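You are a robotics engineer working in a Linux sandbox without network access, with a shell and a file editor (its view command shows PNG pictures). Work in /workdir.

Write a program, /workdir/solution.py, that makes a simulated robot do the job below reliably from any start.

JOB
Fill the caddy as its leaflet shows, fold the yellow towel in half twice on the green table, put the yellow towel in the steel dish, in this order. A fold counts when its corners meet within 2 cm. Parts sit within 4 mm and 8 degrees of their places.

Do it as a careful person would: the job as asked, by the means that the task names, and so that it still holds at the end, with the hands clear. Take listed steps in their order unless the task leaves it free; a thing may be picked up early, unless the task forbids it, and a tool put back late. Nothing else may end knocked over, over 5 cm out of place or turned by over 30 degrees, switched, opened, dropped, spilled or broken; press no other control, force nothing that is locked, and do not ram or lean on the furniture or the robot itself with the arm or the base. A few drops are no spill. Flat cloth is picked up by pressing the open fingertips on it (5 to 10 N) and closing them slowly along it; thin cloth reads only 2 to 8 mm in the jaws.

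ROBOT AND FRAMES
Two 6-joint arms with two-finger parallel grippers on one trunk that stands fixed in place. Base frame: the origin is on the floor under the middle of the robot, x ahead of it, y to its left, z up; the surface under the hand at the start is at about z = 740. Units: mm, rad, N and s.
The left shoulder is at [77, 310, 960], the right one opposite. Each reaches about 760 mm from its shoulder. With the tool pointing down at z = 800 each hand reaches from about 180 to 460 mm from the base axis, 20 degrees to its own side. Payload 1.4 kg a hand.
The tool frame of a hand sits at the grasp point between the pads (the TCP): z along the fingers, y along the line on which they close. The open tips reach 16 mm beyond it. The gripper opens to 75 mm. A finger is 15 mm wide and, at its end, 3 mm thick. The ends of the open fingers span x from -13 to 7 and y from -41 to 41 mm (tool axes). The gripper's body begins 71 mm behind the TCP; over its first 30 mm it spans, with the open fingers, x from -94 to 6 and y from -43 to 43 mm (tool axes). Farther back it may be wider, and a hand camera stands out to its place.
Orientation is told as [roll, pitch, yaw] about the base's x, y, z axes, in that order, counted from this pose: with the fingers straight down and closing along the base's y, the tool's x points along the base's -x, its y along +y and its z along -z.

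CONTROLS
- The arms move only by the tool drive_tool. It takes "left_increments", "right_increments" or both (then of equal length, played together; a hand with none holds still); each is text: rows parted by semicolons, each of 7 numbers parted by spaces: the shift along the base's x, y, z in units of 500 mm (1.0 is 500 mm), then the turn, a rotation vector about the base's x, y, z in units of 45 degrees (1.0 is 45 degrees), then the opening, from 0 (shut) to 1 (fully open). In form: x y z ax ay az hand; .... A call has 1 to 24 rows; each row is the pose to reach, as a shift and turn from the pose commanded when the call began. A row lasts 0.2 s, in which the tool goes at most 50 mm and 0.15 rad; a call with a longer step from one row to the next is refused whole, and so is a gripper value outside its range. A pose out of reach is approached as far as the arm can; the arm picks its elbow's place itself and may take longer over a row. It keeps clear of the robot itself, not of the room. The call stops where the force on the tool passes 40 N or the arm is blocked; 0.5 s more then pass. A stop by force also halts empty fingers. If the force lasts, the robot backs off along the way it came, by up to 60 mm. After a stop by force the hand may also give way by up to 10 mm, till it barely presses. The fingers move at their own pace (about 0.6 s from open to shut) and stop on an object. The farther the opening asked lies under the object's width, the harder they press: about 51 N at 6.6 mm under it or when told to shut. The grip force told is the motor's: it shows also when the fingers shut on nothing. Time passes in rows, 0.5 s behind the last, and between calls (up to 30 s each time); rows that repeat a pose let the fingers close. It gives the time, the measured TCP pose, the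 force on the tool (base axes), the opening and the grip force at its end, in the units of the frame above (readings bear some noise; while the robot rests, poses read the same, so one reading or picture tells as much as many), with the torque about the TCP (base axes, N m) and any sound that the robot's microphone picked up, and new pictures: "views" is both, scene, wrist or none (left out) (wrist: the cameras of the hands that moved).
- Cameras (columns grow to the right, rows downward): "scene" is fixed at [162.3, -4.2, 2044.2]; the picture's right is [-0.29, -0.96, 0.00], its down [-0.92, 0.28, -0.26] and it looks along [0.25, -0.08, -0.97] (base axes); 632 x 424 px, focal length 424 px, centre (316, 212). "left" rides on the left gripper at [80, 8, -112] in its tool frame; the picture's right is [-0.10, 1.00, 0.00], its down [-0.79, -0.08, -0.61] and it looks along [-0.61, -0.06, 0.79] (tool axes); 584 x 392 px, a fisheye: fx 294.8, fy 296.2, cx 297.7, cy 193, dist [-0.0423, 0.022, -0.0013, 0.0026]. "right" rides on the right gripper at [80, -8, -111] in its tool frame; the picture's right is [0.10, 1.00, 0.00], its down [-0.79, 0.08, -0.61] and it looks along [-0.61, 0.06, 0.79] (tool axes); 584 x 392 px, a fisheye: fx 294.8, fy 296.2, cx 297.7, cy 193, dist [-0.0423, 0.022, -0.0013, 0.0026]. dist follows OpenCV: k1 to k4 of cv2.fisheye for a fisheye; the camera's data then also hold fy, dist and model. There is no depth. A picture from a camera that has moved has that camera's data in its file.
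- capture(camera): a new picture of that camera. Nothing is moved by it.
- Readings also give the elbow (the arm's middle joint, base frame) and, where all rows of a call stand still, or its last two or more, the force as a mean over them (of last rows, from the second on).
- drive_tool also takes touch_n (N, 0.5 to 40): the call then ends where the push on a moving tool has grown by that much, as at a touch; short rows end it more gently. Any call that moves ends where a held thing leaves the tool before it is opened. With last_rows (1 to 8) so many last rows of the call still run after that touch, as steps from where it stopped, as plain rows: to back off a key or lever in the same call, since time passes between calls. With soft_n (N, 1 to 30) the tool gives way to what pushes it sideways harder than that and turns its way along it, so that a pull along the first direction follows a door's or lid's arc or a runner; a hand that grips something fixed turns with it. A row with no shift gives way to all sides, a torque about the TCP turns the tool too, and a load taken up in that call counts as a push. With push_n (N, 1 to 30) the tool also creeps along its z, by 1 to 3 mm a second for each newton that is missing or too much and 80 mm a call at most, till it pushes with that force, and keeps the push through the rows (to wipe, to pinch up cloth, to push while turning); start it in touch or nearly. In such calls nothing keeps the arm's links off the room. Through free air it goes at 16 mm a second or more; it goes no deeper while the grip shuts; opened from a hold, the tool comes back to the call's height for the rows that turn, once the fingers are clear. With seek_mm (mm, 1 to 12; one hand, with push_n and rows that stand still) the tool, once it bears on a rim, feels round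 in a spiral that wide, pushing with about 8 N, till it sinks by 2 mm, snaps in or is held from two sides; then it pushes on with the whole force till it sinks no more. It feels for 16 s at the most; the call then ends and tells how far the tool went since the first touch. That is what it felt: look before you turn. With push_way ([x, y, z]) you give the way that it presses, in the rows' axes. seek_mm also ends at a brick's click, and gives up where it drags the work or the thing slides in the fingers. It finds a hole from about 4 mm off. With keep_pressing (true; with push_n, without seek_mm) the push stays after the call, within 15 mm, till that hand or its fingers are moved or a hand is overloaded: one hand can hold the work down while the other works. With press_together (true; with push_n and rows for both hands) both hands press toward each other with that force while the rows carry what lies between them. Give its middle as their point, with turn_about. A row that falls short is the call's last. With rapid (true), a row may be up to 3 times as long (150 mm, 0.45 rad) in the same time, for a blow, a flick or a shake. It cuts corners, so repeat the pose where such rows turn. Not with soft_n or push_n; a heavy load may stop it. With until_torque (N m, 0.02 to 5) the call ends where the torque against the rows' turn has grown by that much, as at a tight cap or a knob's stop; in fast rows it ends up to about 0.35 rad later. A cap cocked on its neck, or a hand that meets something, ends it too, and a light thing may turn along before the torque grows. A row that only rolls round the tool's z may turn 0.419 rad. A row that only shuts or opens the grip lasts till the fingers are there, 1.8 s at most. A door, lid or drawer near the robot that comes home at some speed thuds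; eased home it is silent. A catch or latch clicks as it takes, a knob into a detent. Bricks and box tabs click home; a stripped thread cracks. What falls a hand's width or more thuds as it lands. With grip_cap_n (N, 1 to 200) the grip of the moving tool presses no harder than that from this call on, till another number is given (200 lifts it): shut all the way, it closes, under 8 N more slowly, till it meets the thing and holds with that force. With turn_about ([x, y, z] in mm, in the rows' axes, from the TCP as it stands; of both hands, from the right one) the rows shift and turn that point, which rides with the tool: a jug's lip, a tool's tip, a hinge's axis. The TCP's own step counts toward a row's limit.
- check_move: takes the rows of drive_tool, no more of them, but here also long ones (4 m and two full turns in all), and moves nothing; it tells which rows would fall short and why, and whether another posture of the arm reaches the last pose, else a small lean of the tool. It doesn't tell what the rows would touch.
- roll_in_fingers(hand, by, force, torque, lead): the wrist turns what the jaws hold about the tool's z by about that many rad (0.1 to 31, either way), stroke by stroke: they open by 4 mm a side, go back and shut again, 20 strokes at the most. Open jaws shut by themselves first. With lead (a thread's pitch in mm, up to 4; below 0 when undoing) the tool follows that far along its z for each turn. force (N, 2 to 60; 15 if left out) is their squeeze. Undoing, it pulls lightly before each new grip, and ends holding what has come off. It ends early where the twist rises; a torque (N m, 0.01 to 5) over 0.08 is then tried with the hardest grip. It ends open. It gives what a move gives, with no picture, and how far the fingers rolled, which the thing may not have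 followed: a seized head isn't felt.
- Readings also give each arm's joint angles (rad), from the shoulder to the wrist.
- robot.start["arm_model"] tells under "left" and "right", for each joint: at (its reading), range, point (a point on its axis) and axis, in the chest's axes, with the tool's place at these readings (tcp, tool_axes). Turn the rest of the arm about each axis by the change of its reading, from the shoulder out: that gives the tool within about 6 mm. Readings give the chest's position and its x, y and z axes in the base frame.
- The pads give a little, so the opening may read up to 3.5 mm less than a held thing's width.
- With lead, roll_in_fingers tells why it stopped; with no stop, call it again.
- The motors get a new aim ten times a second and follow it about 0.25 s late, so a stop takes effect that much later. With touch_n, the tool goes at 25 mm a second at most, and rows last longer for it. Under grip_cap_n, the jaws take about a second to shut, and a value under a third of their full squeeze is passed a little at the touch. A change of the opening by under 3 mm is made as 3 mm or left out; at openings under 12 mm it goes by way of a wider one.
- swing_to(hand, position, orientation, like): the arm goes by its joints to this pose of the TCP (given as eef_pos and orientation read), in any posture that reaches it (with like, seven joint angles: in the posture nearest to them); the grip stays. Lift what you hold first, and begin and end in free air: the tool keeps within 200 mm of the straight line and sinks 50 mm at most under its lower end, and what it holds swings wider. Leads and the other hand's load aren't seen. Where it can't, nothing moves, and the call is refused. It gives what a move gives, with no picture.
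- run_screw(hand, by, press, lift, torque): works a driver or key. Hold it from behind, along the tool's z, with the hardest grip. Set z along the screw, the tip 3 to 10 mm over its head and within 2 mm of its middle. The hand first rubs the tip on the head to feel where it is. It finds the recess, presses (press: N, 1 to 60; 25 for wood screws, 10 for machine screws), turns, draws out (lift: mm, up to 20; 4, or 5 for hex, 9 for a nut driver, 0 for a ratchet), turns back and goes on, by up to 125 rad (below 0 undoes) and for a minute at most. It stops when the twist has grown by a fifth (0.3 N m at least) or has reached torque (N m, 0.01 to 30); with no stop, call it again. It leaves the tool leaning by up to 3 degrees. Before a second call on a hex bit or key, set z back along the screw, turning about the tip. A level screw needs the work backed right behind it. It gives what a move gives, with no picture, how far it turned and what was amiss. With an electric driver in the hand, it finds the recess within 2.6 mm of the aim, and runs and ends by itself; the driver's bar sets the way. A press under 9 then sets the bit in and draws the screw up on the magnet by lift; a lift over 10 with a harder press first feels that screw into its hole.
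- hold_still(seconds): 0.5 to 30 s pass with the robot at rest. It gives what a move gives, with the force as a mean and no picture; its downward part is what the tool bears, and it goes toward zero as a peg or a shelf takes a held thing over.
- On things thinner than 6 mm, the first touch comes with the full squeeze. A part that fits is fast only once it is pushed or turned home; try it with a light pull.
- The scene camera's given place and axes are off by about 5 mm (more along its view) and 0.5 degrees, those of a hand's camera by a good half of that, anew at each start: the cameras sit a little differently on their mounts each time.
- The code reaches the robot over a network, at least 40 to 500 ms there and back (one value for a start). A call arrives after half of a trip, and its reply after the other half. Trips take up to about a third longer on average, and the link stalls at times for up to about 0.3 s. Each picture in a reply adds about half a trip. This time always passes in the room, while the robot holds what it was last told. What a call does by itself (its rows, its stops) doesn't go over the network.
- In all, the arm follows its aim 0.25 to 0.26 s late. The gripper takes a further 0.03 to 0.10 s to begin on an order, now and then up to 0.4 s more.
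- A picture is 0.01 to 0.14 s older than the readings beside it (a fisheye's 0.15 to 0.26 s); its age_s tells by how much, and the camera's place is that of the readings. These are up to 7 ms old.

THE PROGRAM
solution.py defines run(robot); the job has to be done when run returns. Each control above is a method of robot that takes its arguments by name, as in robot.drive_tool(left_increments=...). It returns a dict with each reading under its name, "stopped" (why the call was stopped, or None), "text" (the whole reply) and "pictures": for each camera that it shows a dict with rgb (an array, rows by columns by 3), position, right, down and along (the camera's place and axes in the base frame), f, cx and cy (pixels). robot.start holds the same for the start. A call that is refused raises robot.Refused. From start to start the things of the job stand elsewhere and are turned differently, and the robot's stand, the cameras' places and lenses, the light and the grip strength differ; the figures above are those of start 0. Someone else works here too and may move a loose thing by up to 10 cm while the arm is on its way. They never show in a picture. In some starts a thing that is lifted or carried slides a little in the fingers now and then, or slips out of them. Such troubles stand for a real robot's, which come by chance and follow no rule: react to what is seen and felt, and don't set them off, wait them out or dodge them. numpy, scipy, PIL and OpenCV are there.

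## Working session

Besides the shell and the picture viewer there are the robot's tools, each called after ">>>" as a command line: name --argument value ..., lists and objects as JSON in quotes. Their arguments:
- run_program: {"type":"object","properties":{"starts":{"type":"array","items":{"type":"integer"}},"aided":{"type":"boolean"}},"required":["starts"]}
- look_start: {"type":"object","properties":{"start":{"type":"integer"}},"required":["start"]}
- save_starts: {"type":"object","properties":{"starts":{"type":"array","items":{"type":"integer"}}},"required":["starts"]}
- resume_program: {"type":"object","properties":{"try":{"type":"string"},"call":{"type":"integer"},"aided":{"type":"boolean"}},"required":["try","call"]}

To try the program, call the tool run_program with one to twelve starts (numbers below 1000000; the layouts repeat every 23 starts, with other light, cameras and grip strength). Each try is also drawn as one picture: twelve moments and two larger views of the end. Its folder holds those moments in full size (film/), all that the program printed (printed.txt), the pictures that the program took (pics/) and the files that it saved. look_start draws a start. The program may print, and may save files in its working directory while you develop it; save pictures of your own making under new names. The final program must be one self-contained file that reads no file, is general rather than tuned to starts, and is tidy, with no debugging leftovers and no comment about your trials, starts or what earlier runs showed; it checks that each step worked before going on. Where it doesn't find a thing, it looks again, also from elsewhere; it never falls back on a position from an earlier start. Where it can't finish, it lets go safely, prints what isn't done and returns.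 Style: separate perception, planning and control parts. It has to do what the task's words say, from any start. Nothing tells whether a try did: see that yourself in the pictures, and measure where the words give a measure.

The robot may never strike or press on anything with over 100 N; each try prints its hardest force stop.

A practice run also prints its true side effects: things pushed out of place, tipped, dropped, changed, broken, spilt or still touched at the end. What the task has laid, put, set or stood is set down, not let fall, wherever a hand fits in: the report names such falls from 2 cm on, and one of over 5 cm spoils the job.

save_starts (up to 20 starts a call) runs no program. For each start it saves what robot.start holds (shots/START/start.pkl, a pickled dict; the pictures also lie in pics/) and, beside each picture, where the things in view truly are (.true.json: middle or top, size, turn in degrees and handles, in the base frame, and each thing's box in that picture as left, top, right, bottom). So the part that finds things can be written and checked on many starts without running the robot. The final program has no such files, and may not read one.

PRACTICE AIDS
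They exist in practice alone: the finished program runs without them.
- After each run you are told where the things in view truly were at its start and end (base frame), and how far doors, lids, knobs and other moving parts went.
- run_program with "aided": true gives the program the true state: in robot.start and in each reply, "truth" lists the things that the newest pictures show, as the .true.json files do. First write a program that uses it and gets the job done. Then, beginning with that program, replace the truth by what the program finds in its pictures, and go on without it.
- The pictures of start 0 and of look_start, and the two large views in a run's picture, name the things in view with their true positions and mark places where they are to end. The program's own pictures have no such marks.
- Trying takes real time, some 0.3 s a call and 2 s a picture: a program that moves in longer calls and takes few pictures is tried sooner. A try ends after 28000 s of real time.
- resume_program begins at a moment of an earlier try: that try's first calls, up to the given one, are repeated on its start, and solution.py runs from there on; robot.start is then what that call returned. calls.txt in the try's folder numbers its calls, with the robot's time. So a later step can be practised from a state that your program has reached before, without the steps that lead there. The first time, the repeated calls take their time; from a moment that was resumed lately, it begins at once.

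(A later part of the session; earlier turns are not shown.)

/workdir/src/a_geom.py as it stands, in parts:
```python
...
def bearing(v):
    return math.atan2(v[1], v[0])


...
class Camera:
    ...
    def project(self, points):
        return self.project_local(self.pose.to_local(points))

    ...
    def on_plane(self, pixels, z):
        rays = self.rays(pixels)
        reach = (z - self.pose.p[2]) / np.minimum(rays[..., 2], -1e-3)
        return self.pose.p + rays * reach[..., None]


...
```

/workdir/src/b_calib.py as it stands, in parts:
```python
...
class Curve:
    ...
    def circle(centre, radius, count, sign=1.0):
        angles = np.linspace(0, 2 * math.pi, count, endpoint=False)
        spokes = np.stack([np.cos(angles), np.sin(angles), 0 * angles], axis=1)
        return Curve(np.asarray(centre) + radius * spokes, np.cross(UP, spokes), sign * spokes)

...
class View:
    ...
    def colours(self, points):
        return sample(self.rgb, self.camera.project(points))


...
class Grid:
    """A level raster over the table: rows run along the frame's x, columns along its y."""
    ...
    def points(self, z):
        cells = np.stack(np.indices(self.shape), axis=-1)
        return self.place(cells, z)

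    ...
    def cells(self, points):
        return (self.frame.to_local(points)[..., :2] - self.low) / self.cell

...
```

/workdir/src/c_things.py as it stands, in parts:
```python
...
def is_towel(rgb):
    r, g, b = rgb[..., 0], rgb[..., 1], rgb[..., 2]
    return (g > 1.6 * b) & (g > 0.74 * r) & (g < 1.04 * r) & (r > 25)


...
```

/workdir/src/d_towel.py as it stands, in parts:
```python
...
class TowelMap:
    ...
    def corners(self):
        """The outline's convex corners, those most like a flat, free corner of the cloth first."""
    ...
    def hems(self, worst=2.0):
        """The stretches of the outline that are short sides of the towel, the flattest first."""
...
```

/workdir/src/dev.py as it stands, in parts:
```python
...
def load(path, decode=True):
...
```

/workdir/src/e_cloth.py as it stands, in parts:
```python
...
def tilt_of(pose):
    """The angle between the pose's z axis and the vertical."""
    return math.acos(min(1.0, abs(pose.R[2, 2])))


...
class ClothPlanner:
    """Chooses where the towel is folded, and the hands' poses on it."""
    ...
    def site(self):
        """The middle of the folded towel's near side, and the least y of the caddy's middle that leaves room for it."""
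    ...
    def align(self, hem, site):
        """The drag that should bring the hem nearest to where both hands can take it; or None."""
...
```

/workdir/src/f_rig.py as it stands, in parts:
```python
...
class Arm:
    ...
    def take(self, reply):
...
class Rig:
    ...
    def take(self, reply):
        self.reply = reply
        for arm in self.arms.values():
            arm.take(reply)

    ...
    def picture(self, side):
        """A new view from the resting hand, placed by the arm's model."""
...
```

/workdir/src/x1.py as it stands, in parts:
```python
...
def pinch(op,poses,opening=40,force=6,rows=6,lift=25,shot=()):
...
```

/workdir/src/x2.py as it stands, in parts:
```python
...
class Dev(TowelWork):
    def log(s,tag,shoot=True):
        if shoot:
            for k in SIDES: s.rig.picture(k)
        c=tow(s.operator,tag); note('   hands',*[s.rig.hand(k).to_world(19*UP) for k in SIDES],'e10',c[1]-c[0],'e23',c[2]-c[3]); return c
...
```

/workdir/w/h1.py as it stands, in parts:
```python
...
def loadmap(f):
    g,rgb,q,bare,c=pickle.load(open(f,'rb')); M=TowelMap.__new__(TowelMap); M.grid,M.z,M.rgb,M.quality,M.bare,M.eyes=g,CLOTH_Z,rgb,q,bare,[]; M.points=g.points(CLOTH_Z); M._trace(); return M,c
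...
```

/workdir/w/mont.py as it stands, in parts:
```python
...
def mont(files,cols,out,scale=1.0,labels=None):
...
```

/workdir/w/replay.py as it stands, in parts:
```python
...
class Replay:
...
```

```bash
cd /workdir; python - <<'E'
import sys,glob; sys.path.insert(0,'/workdir/w'); from mont import mont
import numpy as np
ims=[];lab=[]
for s in (34,35,36,39,40,41,43,44,45):
    for f in sorted(glob.glob(f'/workdir/runs/019_start{s}/top_*hems.png')): ims.append(f); lab.append(f'{s} '+f.split('top_')[-1][:3])
mont(ims,9,'/workdir/w/a.png',scale=.72,labels=lab); print(len(ims))
E
for s in 34 35 36 39 40 41 43 44 45; do echo "$s: $(grep ' drag ' runs/019_start$s/dbg.txt | sed -E 's/\.[0-9]*//g; s/ +7[0-9][0-9] *\]/]/g; s/drag //; s/right/r/; s/left/l/; s/ +/ /g' | tr '\n' ';')"; done
```

```text
47
34: 152 r [ 443 -250] 0 [ 619 -286];175 r [474 -1] 1 [301 55];
35: 138 r [ 528 -222] 0 [449 -57];158 r [ 596 -289] 1 [565 -86];180 r [ 510 -292] 0 [397 23];203 r [573 -78] 0 [ 677 -208];227 r [ 439 -216] 1 [398 8];
36: 141 r [ 310 -365] 0 [ 501 -383];159 r [ 374 -123] 2 [232 -99];178 r [ 285 -379] 0 [ 473 -341];198 r [ 509 -355] 1 [ 653 -256];218 r [ 407 -133] 0 [264 -85];247 r [ 599 -138] 0 [503 18];
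39: 151 r [ 478 -299] 0 [ 657 -309];170 r [414 -92] 1 [ 356 -229];195 r [ 722 -270] 1 [365 -0];214 r [ 571 -165] 0 [549 18];
40: 146 r [ 456 -462] 1 [ 664 -498];167 r [ 420 -485] 0 [376 -33];
41: 126 r [ 551 -221] 1 [ 638 -329];
43: 131 r [ 481 -288] 1 [ 603 -358];151 r [ 336 -145] 1 [ 307 -295];170 r [371 -98] 0 [256 -9];188 r [ 454 -371] 0 [397 55];212 r [ 284 -131] 0 [ 417 -199];230 r [230 -66] 0 [374 8];248 r [ 348 -209] 0 [ 461 -307];267 r [ 287 -180] 0 [398 41];288 r [ 335 -197] 0 [ 409 -332];309 r [ 238 -152] 0 [374 9];328 r [492 133] 0 [394 235];
44: 129 r [ 430 -304] 0 [ 590 -383];150 r [ 396 -286] 0 [375 9];
45: 158 r [ 619 -136] 1 [551 -2];179 r [ 673 -235] 1 [347 1];198 r [ 469 -189] 0 [ 605 -138];218 r [ 644 -142] 0 [347 1];240 r [426 8] 1 [366 148];262 r [440 -8] 2 [490 145];286 r [404 -65] 1 [555 -61];310 r [291 -85] 1 [ 366 -214];
```

View /workdir/w/a.png

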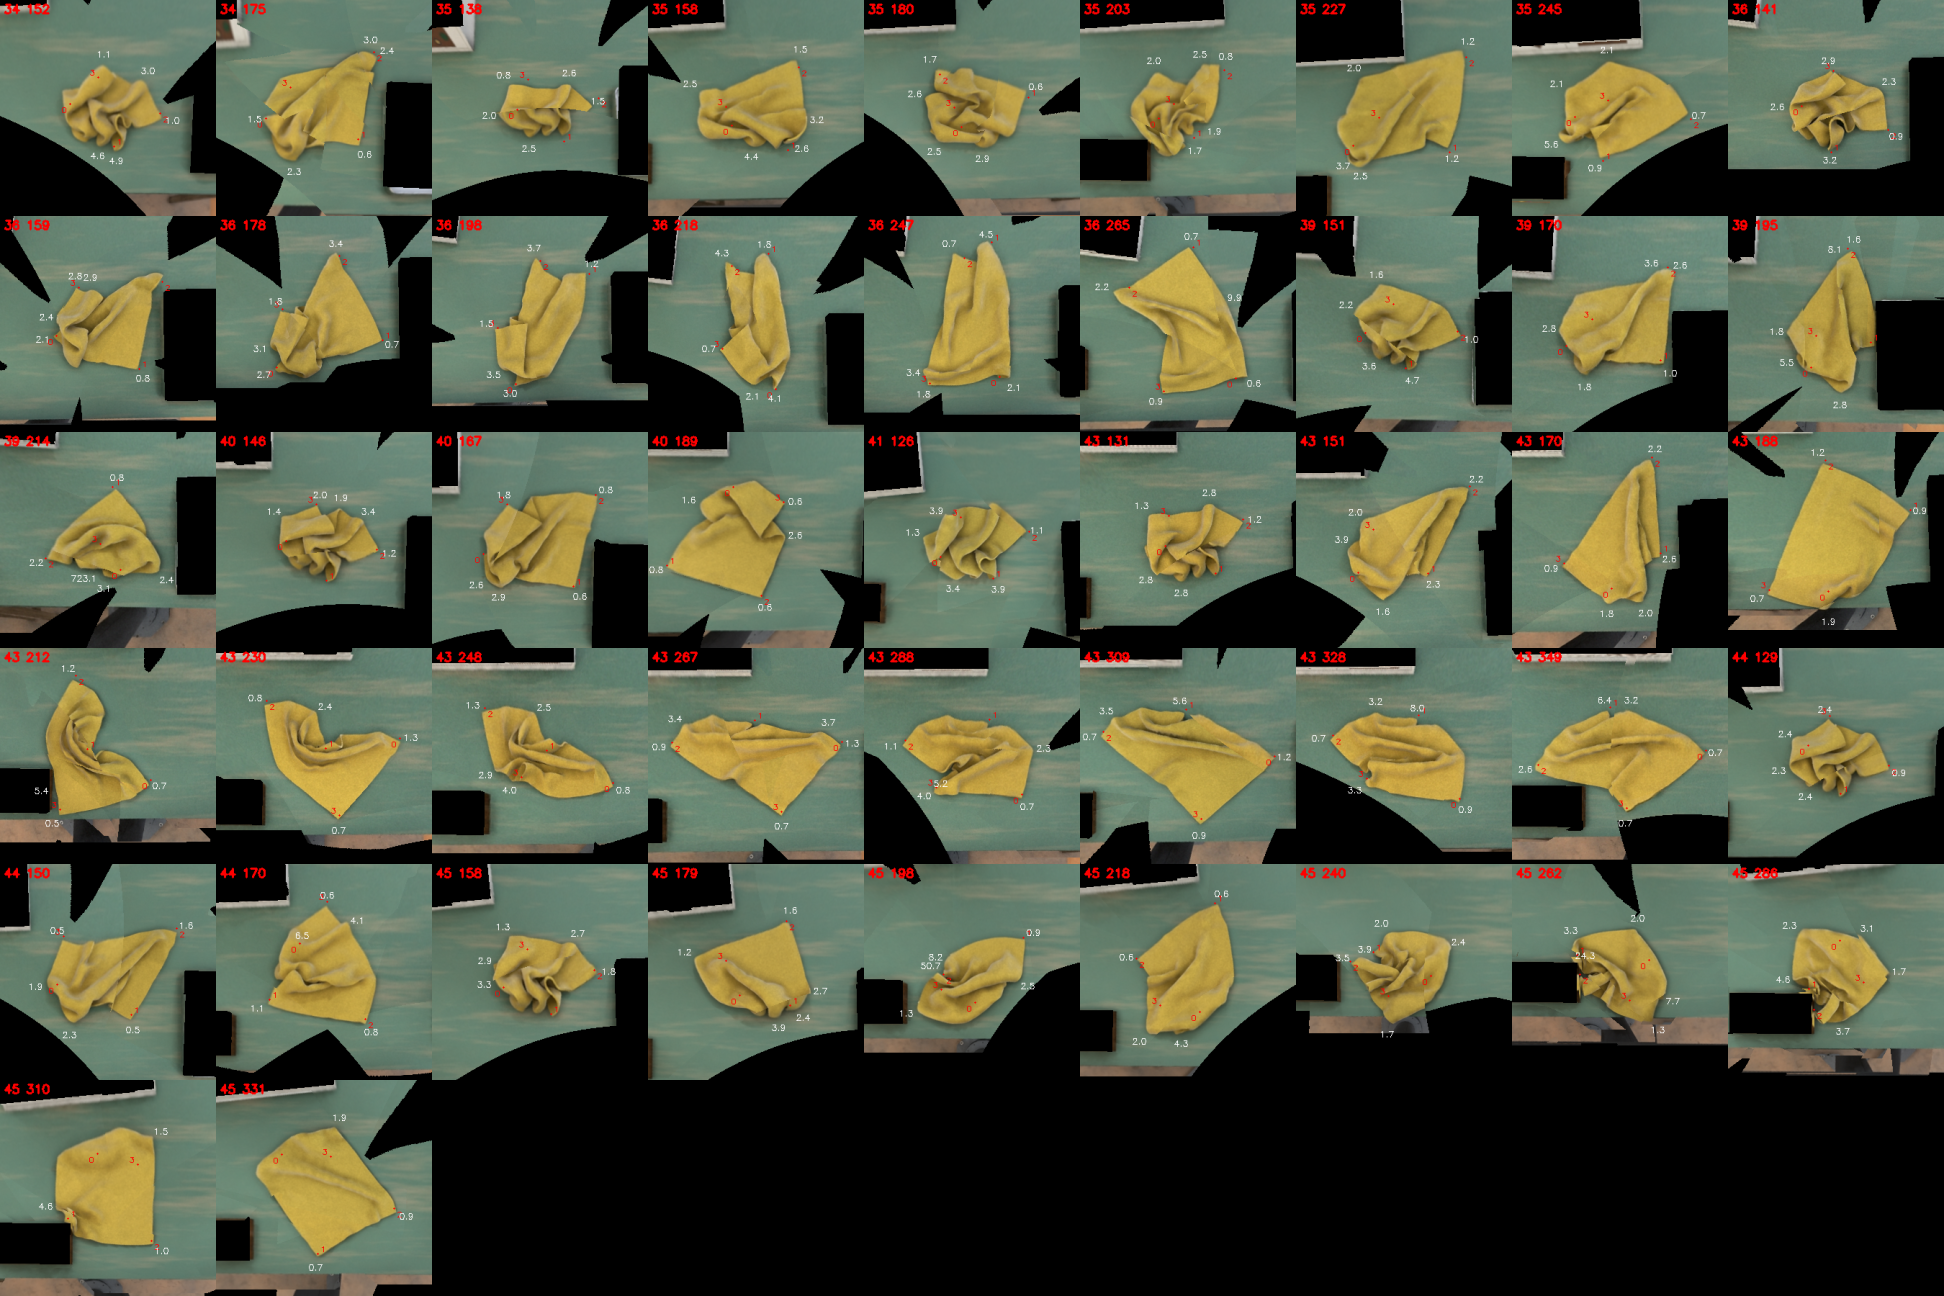

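```bash
cd /workdir; grep -A14 "saved f1" runs/019_start35/dbg.txt | cut -c1-150;  grep -A12 "saved f1" runs/019_start36/dbg.txt | cut -c1-150; python - <<'E'
import sys,re; sys.path.insert(0,'/workdir/src'); sys.path.insert(0,'/workdir/w')
import dev,cv2,numpy as np; from mont import mont
ims=[];lab=[]
for s,a,b in ((35,314,326),(36,335,348)):
    for k,name,kw,r in dev.load(f'/workdir/runs/019_start{s}/log.pkl',False):
        if a<=k<=b:
            for c,p in r['pictures'].items():
                if c=='right': ims.append(cv2.imdecode(p['rgb'],1)[:330,70:520,::-1].copy()); lab.append(f'{s} {k}{c[0]}')
    ims=ims[:5*(1+(s==36))]; lab=lab[:len(ims)]
mont(ims,5,'/workdir/w/a.png',scale=.87,labels=lab)
E
```

```text
302 saved f1
311 pinch right 52 11 tilt 0.08 width 6.7
314 mid corners [[266, -80, 820], [271, -104, 845], [262, -230, 747], [240, -224, 743]] open 0.31 top 846.0  
314    tips [ 344.2 -108.5  819.5] 6.1
317 low corners [[258, -158, 786], [262, -198, 789], [261, -231, 747], [239, -224, 743]] open 0.28 top 793.0  
317    tips [ 340.  -180.   763.9] 5.8
320 open corners [[251, -213, 770], [265, -227, 763], [261, -231, 747], [239, -224, 743]] open 0.28 top 796.0  
320    tips [ 340.6 -157.8  788.2] 69.9
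323 done corners [[249, -213, 766], [261, -228, 757], [260, -231, 747], [239, -224, 743]] open 0.28 top 787.0  
323    tips [ 336.1 -240.3  856.2] 69.9
328 f2 corners [[249, -213, 766], [261, -228, 757], [260, -231, 747], [239, -224, 743]] open 0.28 top 787.0  
328    [ 357.2 -158.8  743. ] 206 149 -3 maxgap 22.0 e10 [ 12. -15.  -9.] e23 [21. -7.  4.] e03 [10. 11. 23.]
328 saved f2
337 pinch right 75 22 tilt 0.09 width 14.5
340 lift corners [[252, -188, 858], [264, -187, 828], [263, -176, 809], [251, -167, 793]] open 0.14 top 912.0  
324 saved f1
333 pinch right 52 11 tilt 0.06 width 7.0
336 mid corners [[334, -202, 748], [283, -220, 743], [285, -87, 828], [298, -95, 842]] open 0.31 top 845.0  
336    tips [362.2 -96.7 820.7] 6.7
339 low corners [[335, -202, 749], [283, -220, 743], [294, -159, 796], [303, -178, 800]] open 0.28 top 803.0  
339    tips [ 366.4 -166.1  765.5] 6.4
342 open corners [[335, -202, 749], [283, -220, 743], [290, -206, 768], [302, -218, 767]] open 0.28 top 786.0  
342    tips [ 365.2 -146.   786.2] 70.5
345 done corners [[335, -203, 749], [283, -220, 743], [289, -205, 768], [299, -217, 768]] open 0.28 top 784.0  
345    tips [ 368.7 -226.7  856.2] 70.5
350 f2 corners [[335, -203, 749], [283, -220, 743], [289, -205, 768], [299, -217, 768]] open 0.28 top 784.0  
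350    [ 375.9 -145.2  743. ] 218 143 0 maxgap 55.0 e10 [-52. -17.  -6.] e23 [-10.  12.   0.] e03 [ 36.  14. -19.]
350 saved f2
```

View /workdir/w/a.png

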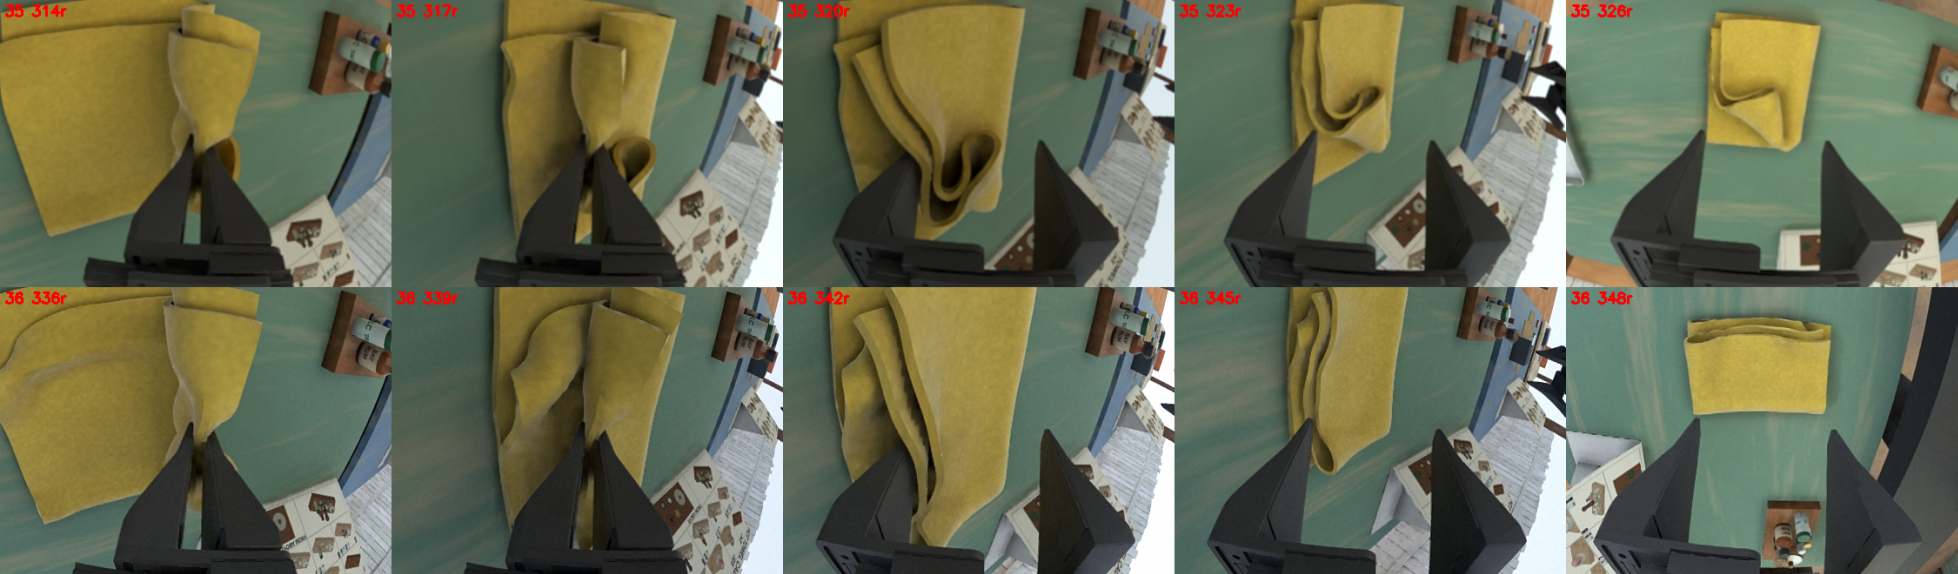

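```bash
cd /workdir; cat > w/v4.py <<'E'
import sys,glob; sys.path.insert(0,'/workdir/w'); from replay import *
os.makedirs('/tmp/rp',exist_ok=True); os.chdir('/tmp/rp'); open('dbg.txt','w')
from x2 import *; from mont import mont
def views(run,calls):
  op,n,truth=pickle.load(open(f'/workdir/runs/{run}/state_caddy.pkl','rb'))[:3]
  R=Replay(run,n); op.rig.robot=R
  for k in calls:
    l=R.L[k]; side=l[2]['camera']; j=max(i for i in R.L if i<k and R.L[i][1]!='capture'); op.rig.take(R.L[j][3]); R.n=k-1
    v=op.rig.picture(side); op.scene.align(v); T={t['name']:t for t in l[3]['truth']}
    yield k,side,v,np.array(T['yellow towel']['own_corners'],float)
if __name__=='__main__':
  ims=[];lab=[]
  for run,calls in (('35',(296,297,302,323,326,331)),('36',(317,318,324,345,348,353)),('40',(239,240,244)),('44',(210,211,215)),('45',(370,371,374))):
    for k,side,v,c in views('019_start'+run,calls):
      m=c[np.argsort(c[:,1]*(1 if side=='right' else -1))[:2]].mean(0); g=Grid(m[:2]-(35,35 if side=='right' else 95),m[:2]+(95,95 if side=='right' else 35),.5)
      rgb=v.colours(g.points(750)); L=np.log(rgb[...,0]+rgb[...,1]); y=is_towel(rgb); L=L-np.nanmedian(L[y]) if y.any() else L
      im=np.nan_to_num(170+250*L).clip(0,255).astype(np.uint8); im=np.dstack([im*np.where(y,1,.6)]+[im]*2).astype(np.uint8)
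      for q in c:
        p=v.camera.on_plane(v.camera.project(q),750); p=g.cells(p); cv2.circle(im,(int(p[1]),int(p[0])),2,(0,0,255),-1)
      ims.append(im[::-1,::-1].copy()); lab.append(f'{run} {k}{side[0]} {v.camera.pose.p[2]-750:.0f}')
  mont(ims,7,'/workdir/w/a.png',scale=1,labels=lab)
E
python w/v4.py
```

```text
(no output)
```

View /workdir/w/a.png

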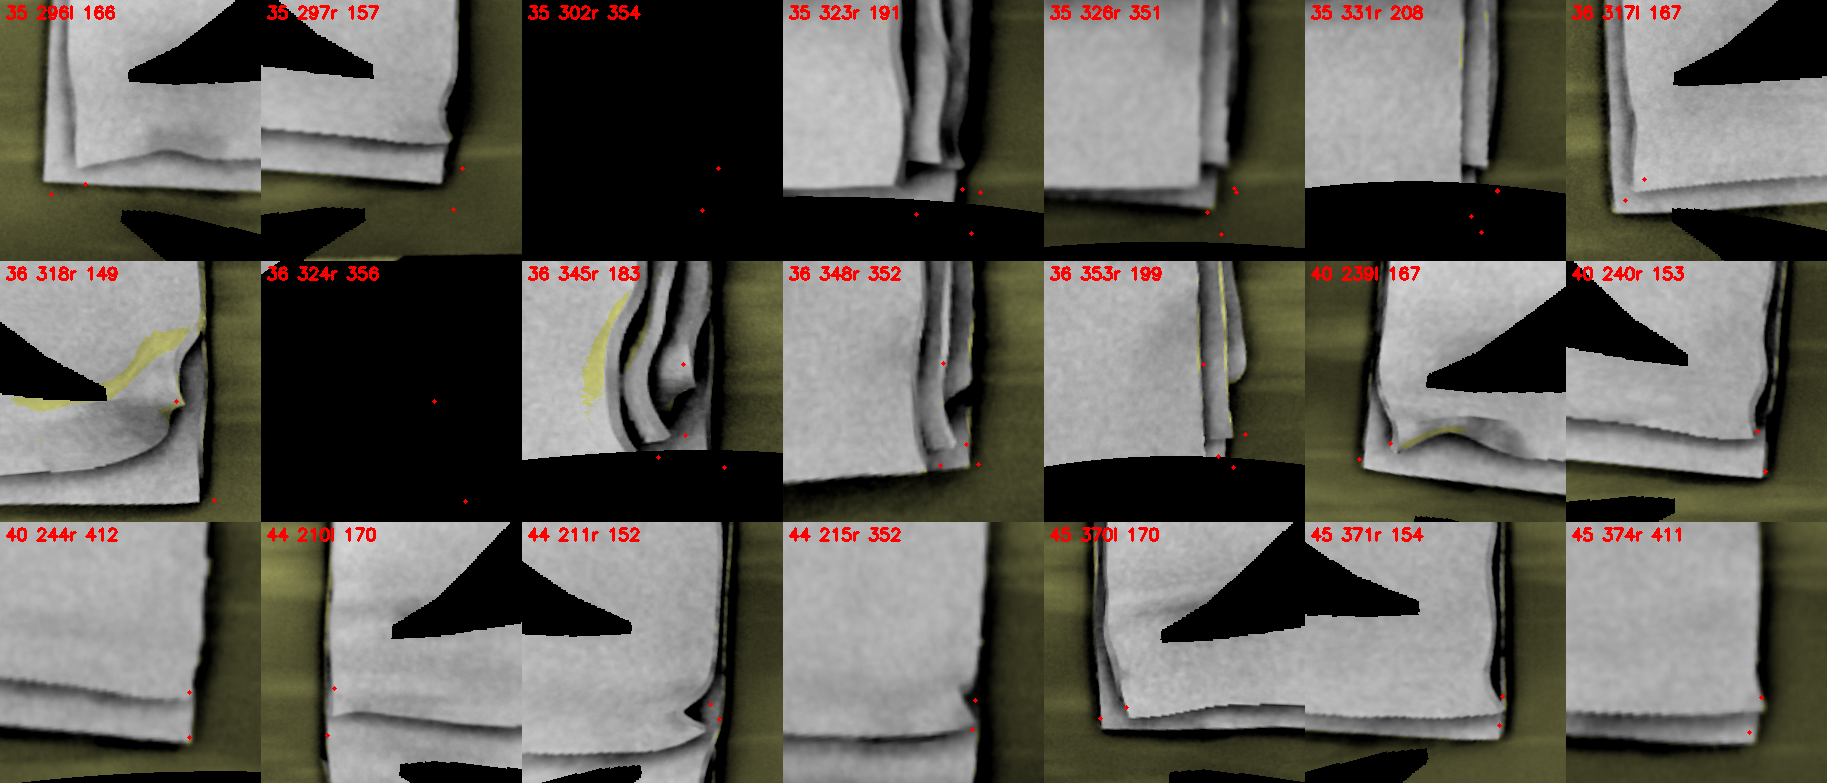

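```bash
cd /workdir; cat > w/h3.py <<'E'
import sys,glob; sys.path.insert(0,'/workdir/w'); sys.path.insert(0,'/workdir/src')
from x2 import *; from h1 import loadmap
os.chdir('/tmp/rp'); np.set_printoptions(precision=0,suppress=True)
for r in sorted(glob.glob(f'/workdir/runs/019*')):
    if not os.path.exists(r+'/state_caddy.pkl'): continue
    op=pickle.load(open(r+'/state_caddy.pkl','rb'))[0]; C=ClothPlanner(op.space); site,_=C.site()
    f=sorted(glob.glob(r+'/map_*.pkl'))[0]; M,c=loadmap(f)
    d=next(filter(None,map(C.stretch,M.corners()[:4])),None); k=d.pinch.corner
    print(r[-2:],d.pinch.hem,d.pinch.sense,'corner',k.point[:2],'behind %.0f'%(57.3*bearing(k.behind)),'mid-corner',(M.middle-k.point)[:2],'c1-c2',(c[1]-c[2])[:2],'end',d.way[-1].p[:2],'tilt %.2f uneven %.2f'%(tilt_of(d.way[-1]),d.way[-1].R[2,1]))
from truth import truth
for s in range(23):
    T=truth(s); t=T.get('yellow towel') or T.get('towel'); c=np.array(t['own_corners'])[:,:2]; tb=T.get('green table') or T.get('table')
    print(s,'c2',c[2],'c1-c2',c[1]-c[2],'c3-c2',c[3]-c[2],'table',np.array(tb.get('top',tb.get('centre'))[:2]))
E
cat w/truth.py; python w/h3.py
```

```text
import json,glob,numpy as np
NAMES={'bowl':'lather bowl','soap':'soap cake','lid':'bowl lid','wax':'wax stick','oil':'beard oil','talc':'talc shaker','flask':'aftershave flask','brush':'lather brush'}
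def truth(s):
    T={}
    for f in glob.glob(f'/workdir/shots/{s}/**/*.true.json',recursive=True):
        j=json.load(open(f)); j=j['things'] if isinstance(j,dict) else j
        for t in j: T.setdefault(t['name'],t)
    return T
34 ahead 1.0 corner [ 444. -251.] behind 116 mid-corner [ 26. 149.] c1-c2 [-93. 128.] end [ 620. -286.] tilt 0.30 uneven -0.23
35 behind 1.0 corner [ 529. -223.] behind -96 mid-corner [-68. -84.] c1-c2 [-119.   96.] end [449. -58.] tilt 0.00 uneven 0.00
36 ahead 1.0 corner [ 311. -365.] behind 94 mid-corner [ 58. 141.] c1-c2 [-62. 159.] end [ 502. -384.] tilt 0.00 uneven 0.00
39 ahead 1.0 corner [ 478. -300.] behind 115 mid-corner [ 32. 157.] c1-c2 [-101.  145.] end [ 657. -309.] tilt 0.45 uneven -0.37
40 behind -1.0 corner [ 457. -462.] behind 114 mid-corner [ 27. 152.] c1-c2 [-87. 140.] end [ 664. -498.] tilt 0.70 uneven 0.29
41 ahead 1.0 corner [ 551. -222.] behind 134 mid-corner [-28. 150.] c1-c2 [-129.  101.] end [ 638. -329.] tilt 0.45 uneven -0.30
43 ahead 1.0 corner [ 482. -288.] behind 143 mid-corner [-52. 153.] c1-c2 [-150.   76.] end [ 604. -359.] tilt 0.25 uneven -0.22
44 ahead 1.0 corner [ 430. -305.] behind 111 mid-corner [ 34. 148.] c1-c2 [-78. 135.] end [ 590. -383.] tilt 0.25 uneven -0.19
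45 ahead -1.0 corner [ 619. -137.] behind -93 mid-corner [-102.  -85.] c1-c2 [-122.  121.] end [552.  -2.] tilt 0.45 uneven 0.21
0 c2 [ 489. -355.] c1-c2 [-121.  100.] c3-c2 [ 49. 194.] table [ 610. -150.]
1 c2 [ 591. -372.] c1-c2 [-138.   71.] c3-c2 [ 16. 192.] table [ 560. -200.]
2 c2 [ 562. -187.] c1-c2 [-165.   69.] c3-c2 [-23. 197.] table [560.   0.]
3 c2 [ 346. -468.] c1-c2 [-115.  114.] c3-c2 [ 72. 199.] table [ 460. -250.]
4 c2 [ 457. -333.] c1-c2 [-115.  130.] c3-c2 [ 97. 228.] table [ 560. -150.]
5 c2 [ 440. -371.] c1-c2 [-93. 114.] c3-c2 [ 98. 188.] table [ 560. -200.]
6 c2 [ 430. -234.] c1-c2 [-112.  106.] c3-c2 [ 69. 202.] table [ 510. -100.]
7 c2 [ 490. -356.] c1-c2 [-128.  109.] c3-c2 [ 43. 198.] table [ 560. -200.]
8 c2 [ 417. -231.] c1-c2 [-110.  110.] c3-c2 [ 72. 190.] table [ 510. -100.]
9 c2 [ 491. -346.] c1-c2 [-160.   72.] c3-c2 [-14. 208.] table [ 460. -150.]
10 c2 [ 480. -294.] c1-c2 [-134.   89.] c3-c2 [ 37. 202.] table [ 560. -100.]
11 c2 [ 456. -246.] c1-c2 [-93. 128.] c3-c2 [ 99. 173.] table [610. -50.]
12 c2 [ 488. -469.] c1-c2 [-119.   96.] c3-c2 [ 52. 196.] table [ 560. -250.]
13 c2 [ 309. -368.] c1-c2 [-62. 159.] c3-c2 [165. 152.] table [ 510. -150.]
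14 c2 [ 379. -366.] c1-c2 [-117.  115.] c3-c2 [ 64. 209.] table [ 460. -150.]
15 c2 [ 481. -281.] c1-c2 [-131.  105.] c3-c2 [ 44. 205.] table [ 560. -100.]
16 c2 [ 490. -291.] c1-c2 [-101.  145.] c3-c2 [ 76. 179.] table [610. -50.]
17 c2 [ 458. -457.] c1-c2 [-87. 140.] c3-c2 [125. 169.] table [ 560. -250.]
18 c2 [ 547. -229.] c1-c2 [-129.  100.] c3-c2 [ 40. 190.] table [560. -50.]
19 c2 [ 570. -183.] c1-c2 [-131.   96.] c3-c2 [ 39. 198.] table [560.   0.]
20 c2 [ 490. -287.] c1-c2 [-150.   76.] c3-c2 [ 10. 207.] table [ 560. -150.]
21 c2 [ 439. -304.] c1-c2 [-78. 135.] c3-c2 [139. 165.] table [ 560. -150.]
22 c2 [ 522. -372.] c1-c2 [-122.  121.] c3-c2 [ 59. 188.] table [ 560. -150.]
```

```bash
cd /workdir && wc -l src/*.py
```

```text
   218 src/a_geom.py
   502 src/b_calib.py
   358 src/c_things.py
   143 src/d_scene.py
   164 src/d_towel.py
    36 src/dev.py
   160 src/e_cloth.py
   171 src/e_space.py
   179 src/e_transfer.py
   151 src/f_rig.py
   109 src/g_moves.py
   338 src/h_caddy.py
   215 src/i_towel.py
    46 src/m0.py
   101 src/x0.py
    51 src/x1.py
    76 src/x2.py
  3018 total
```

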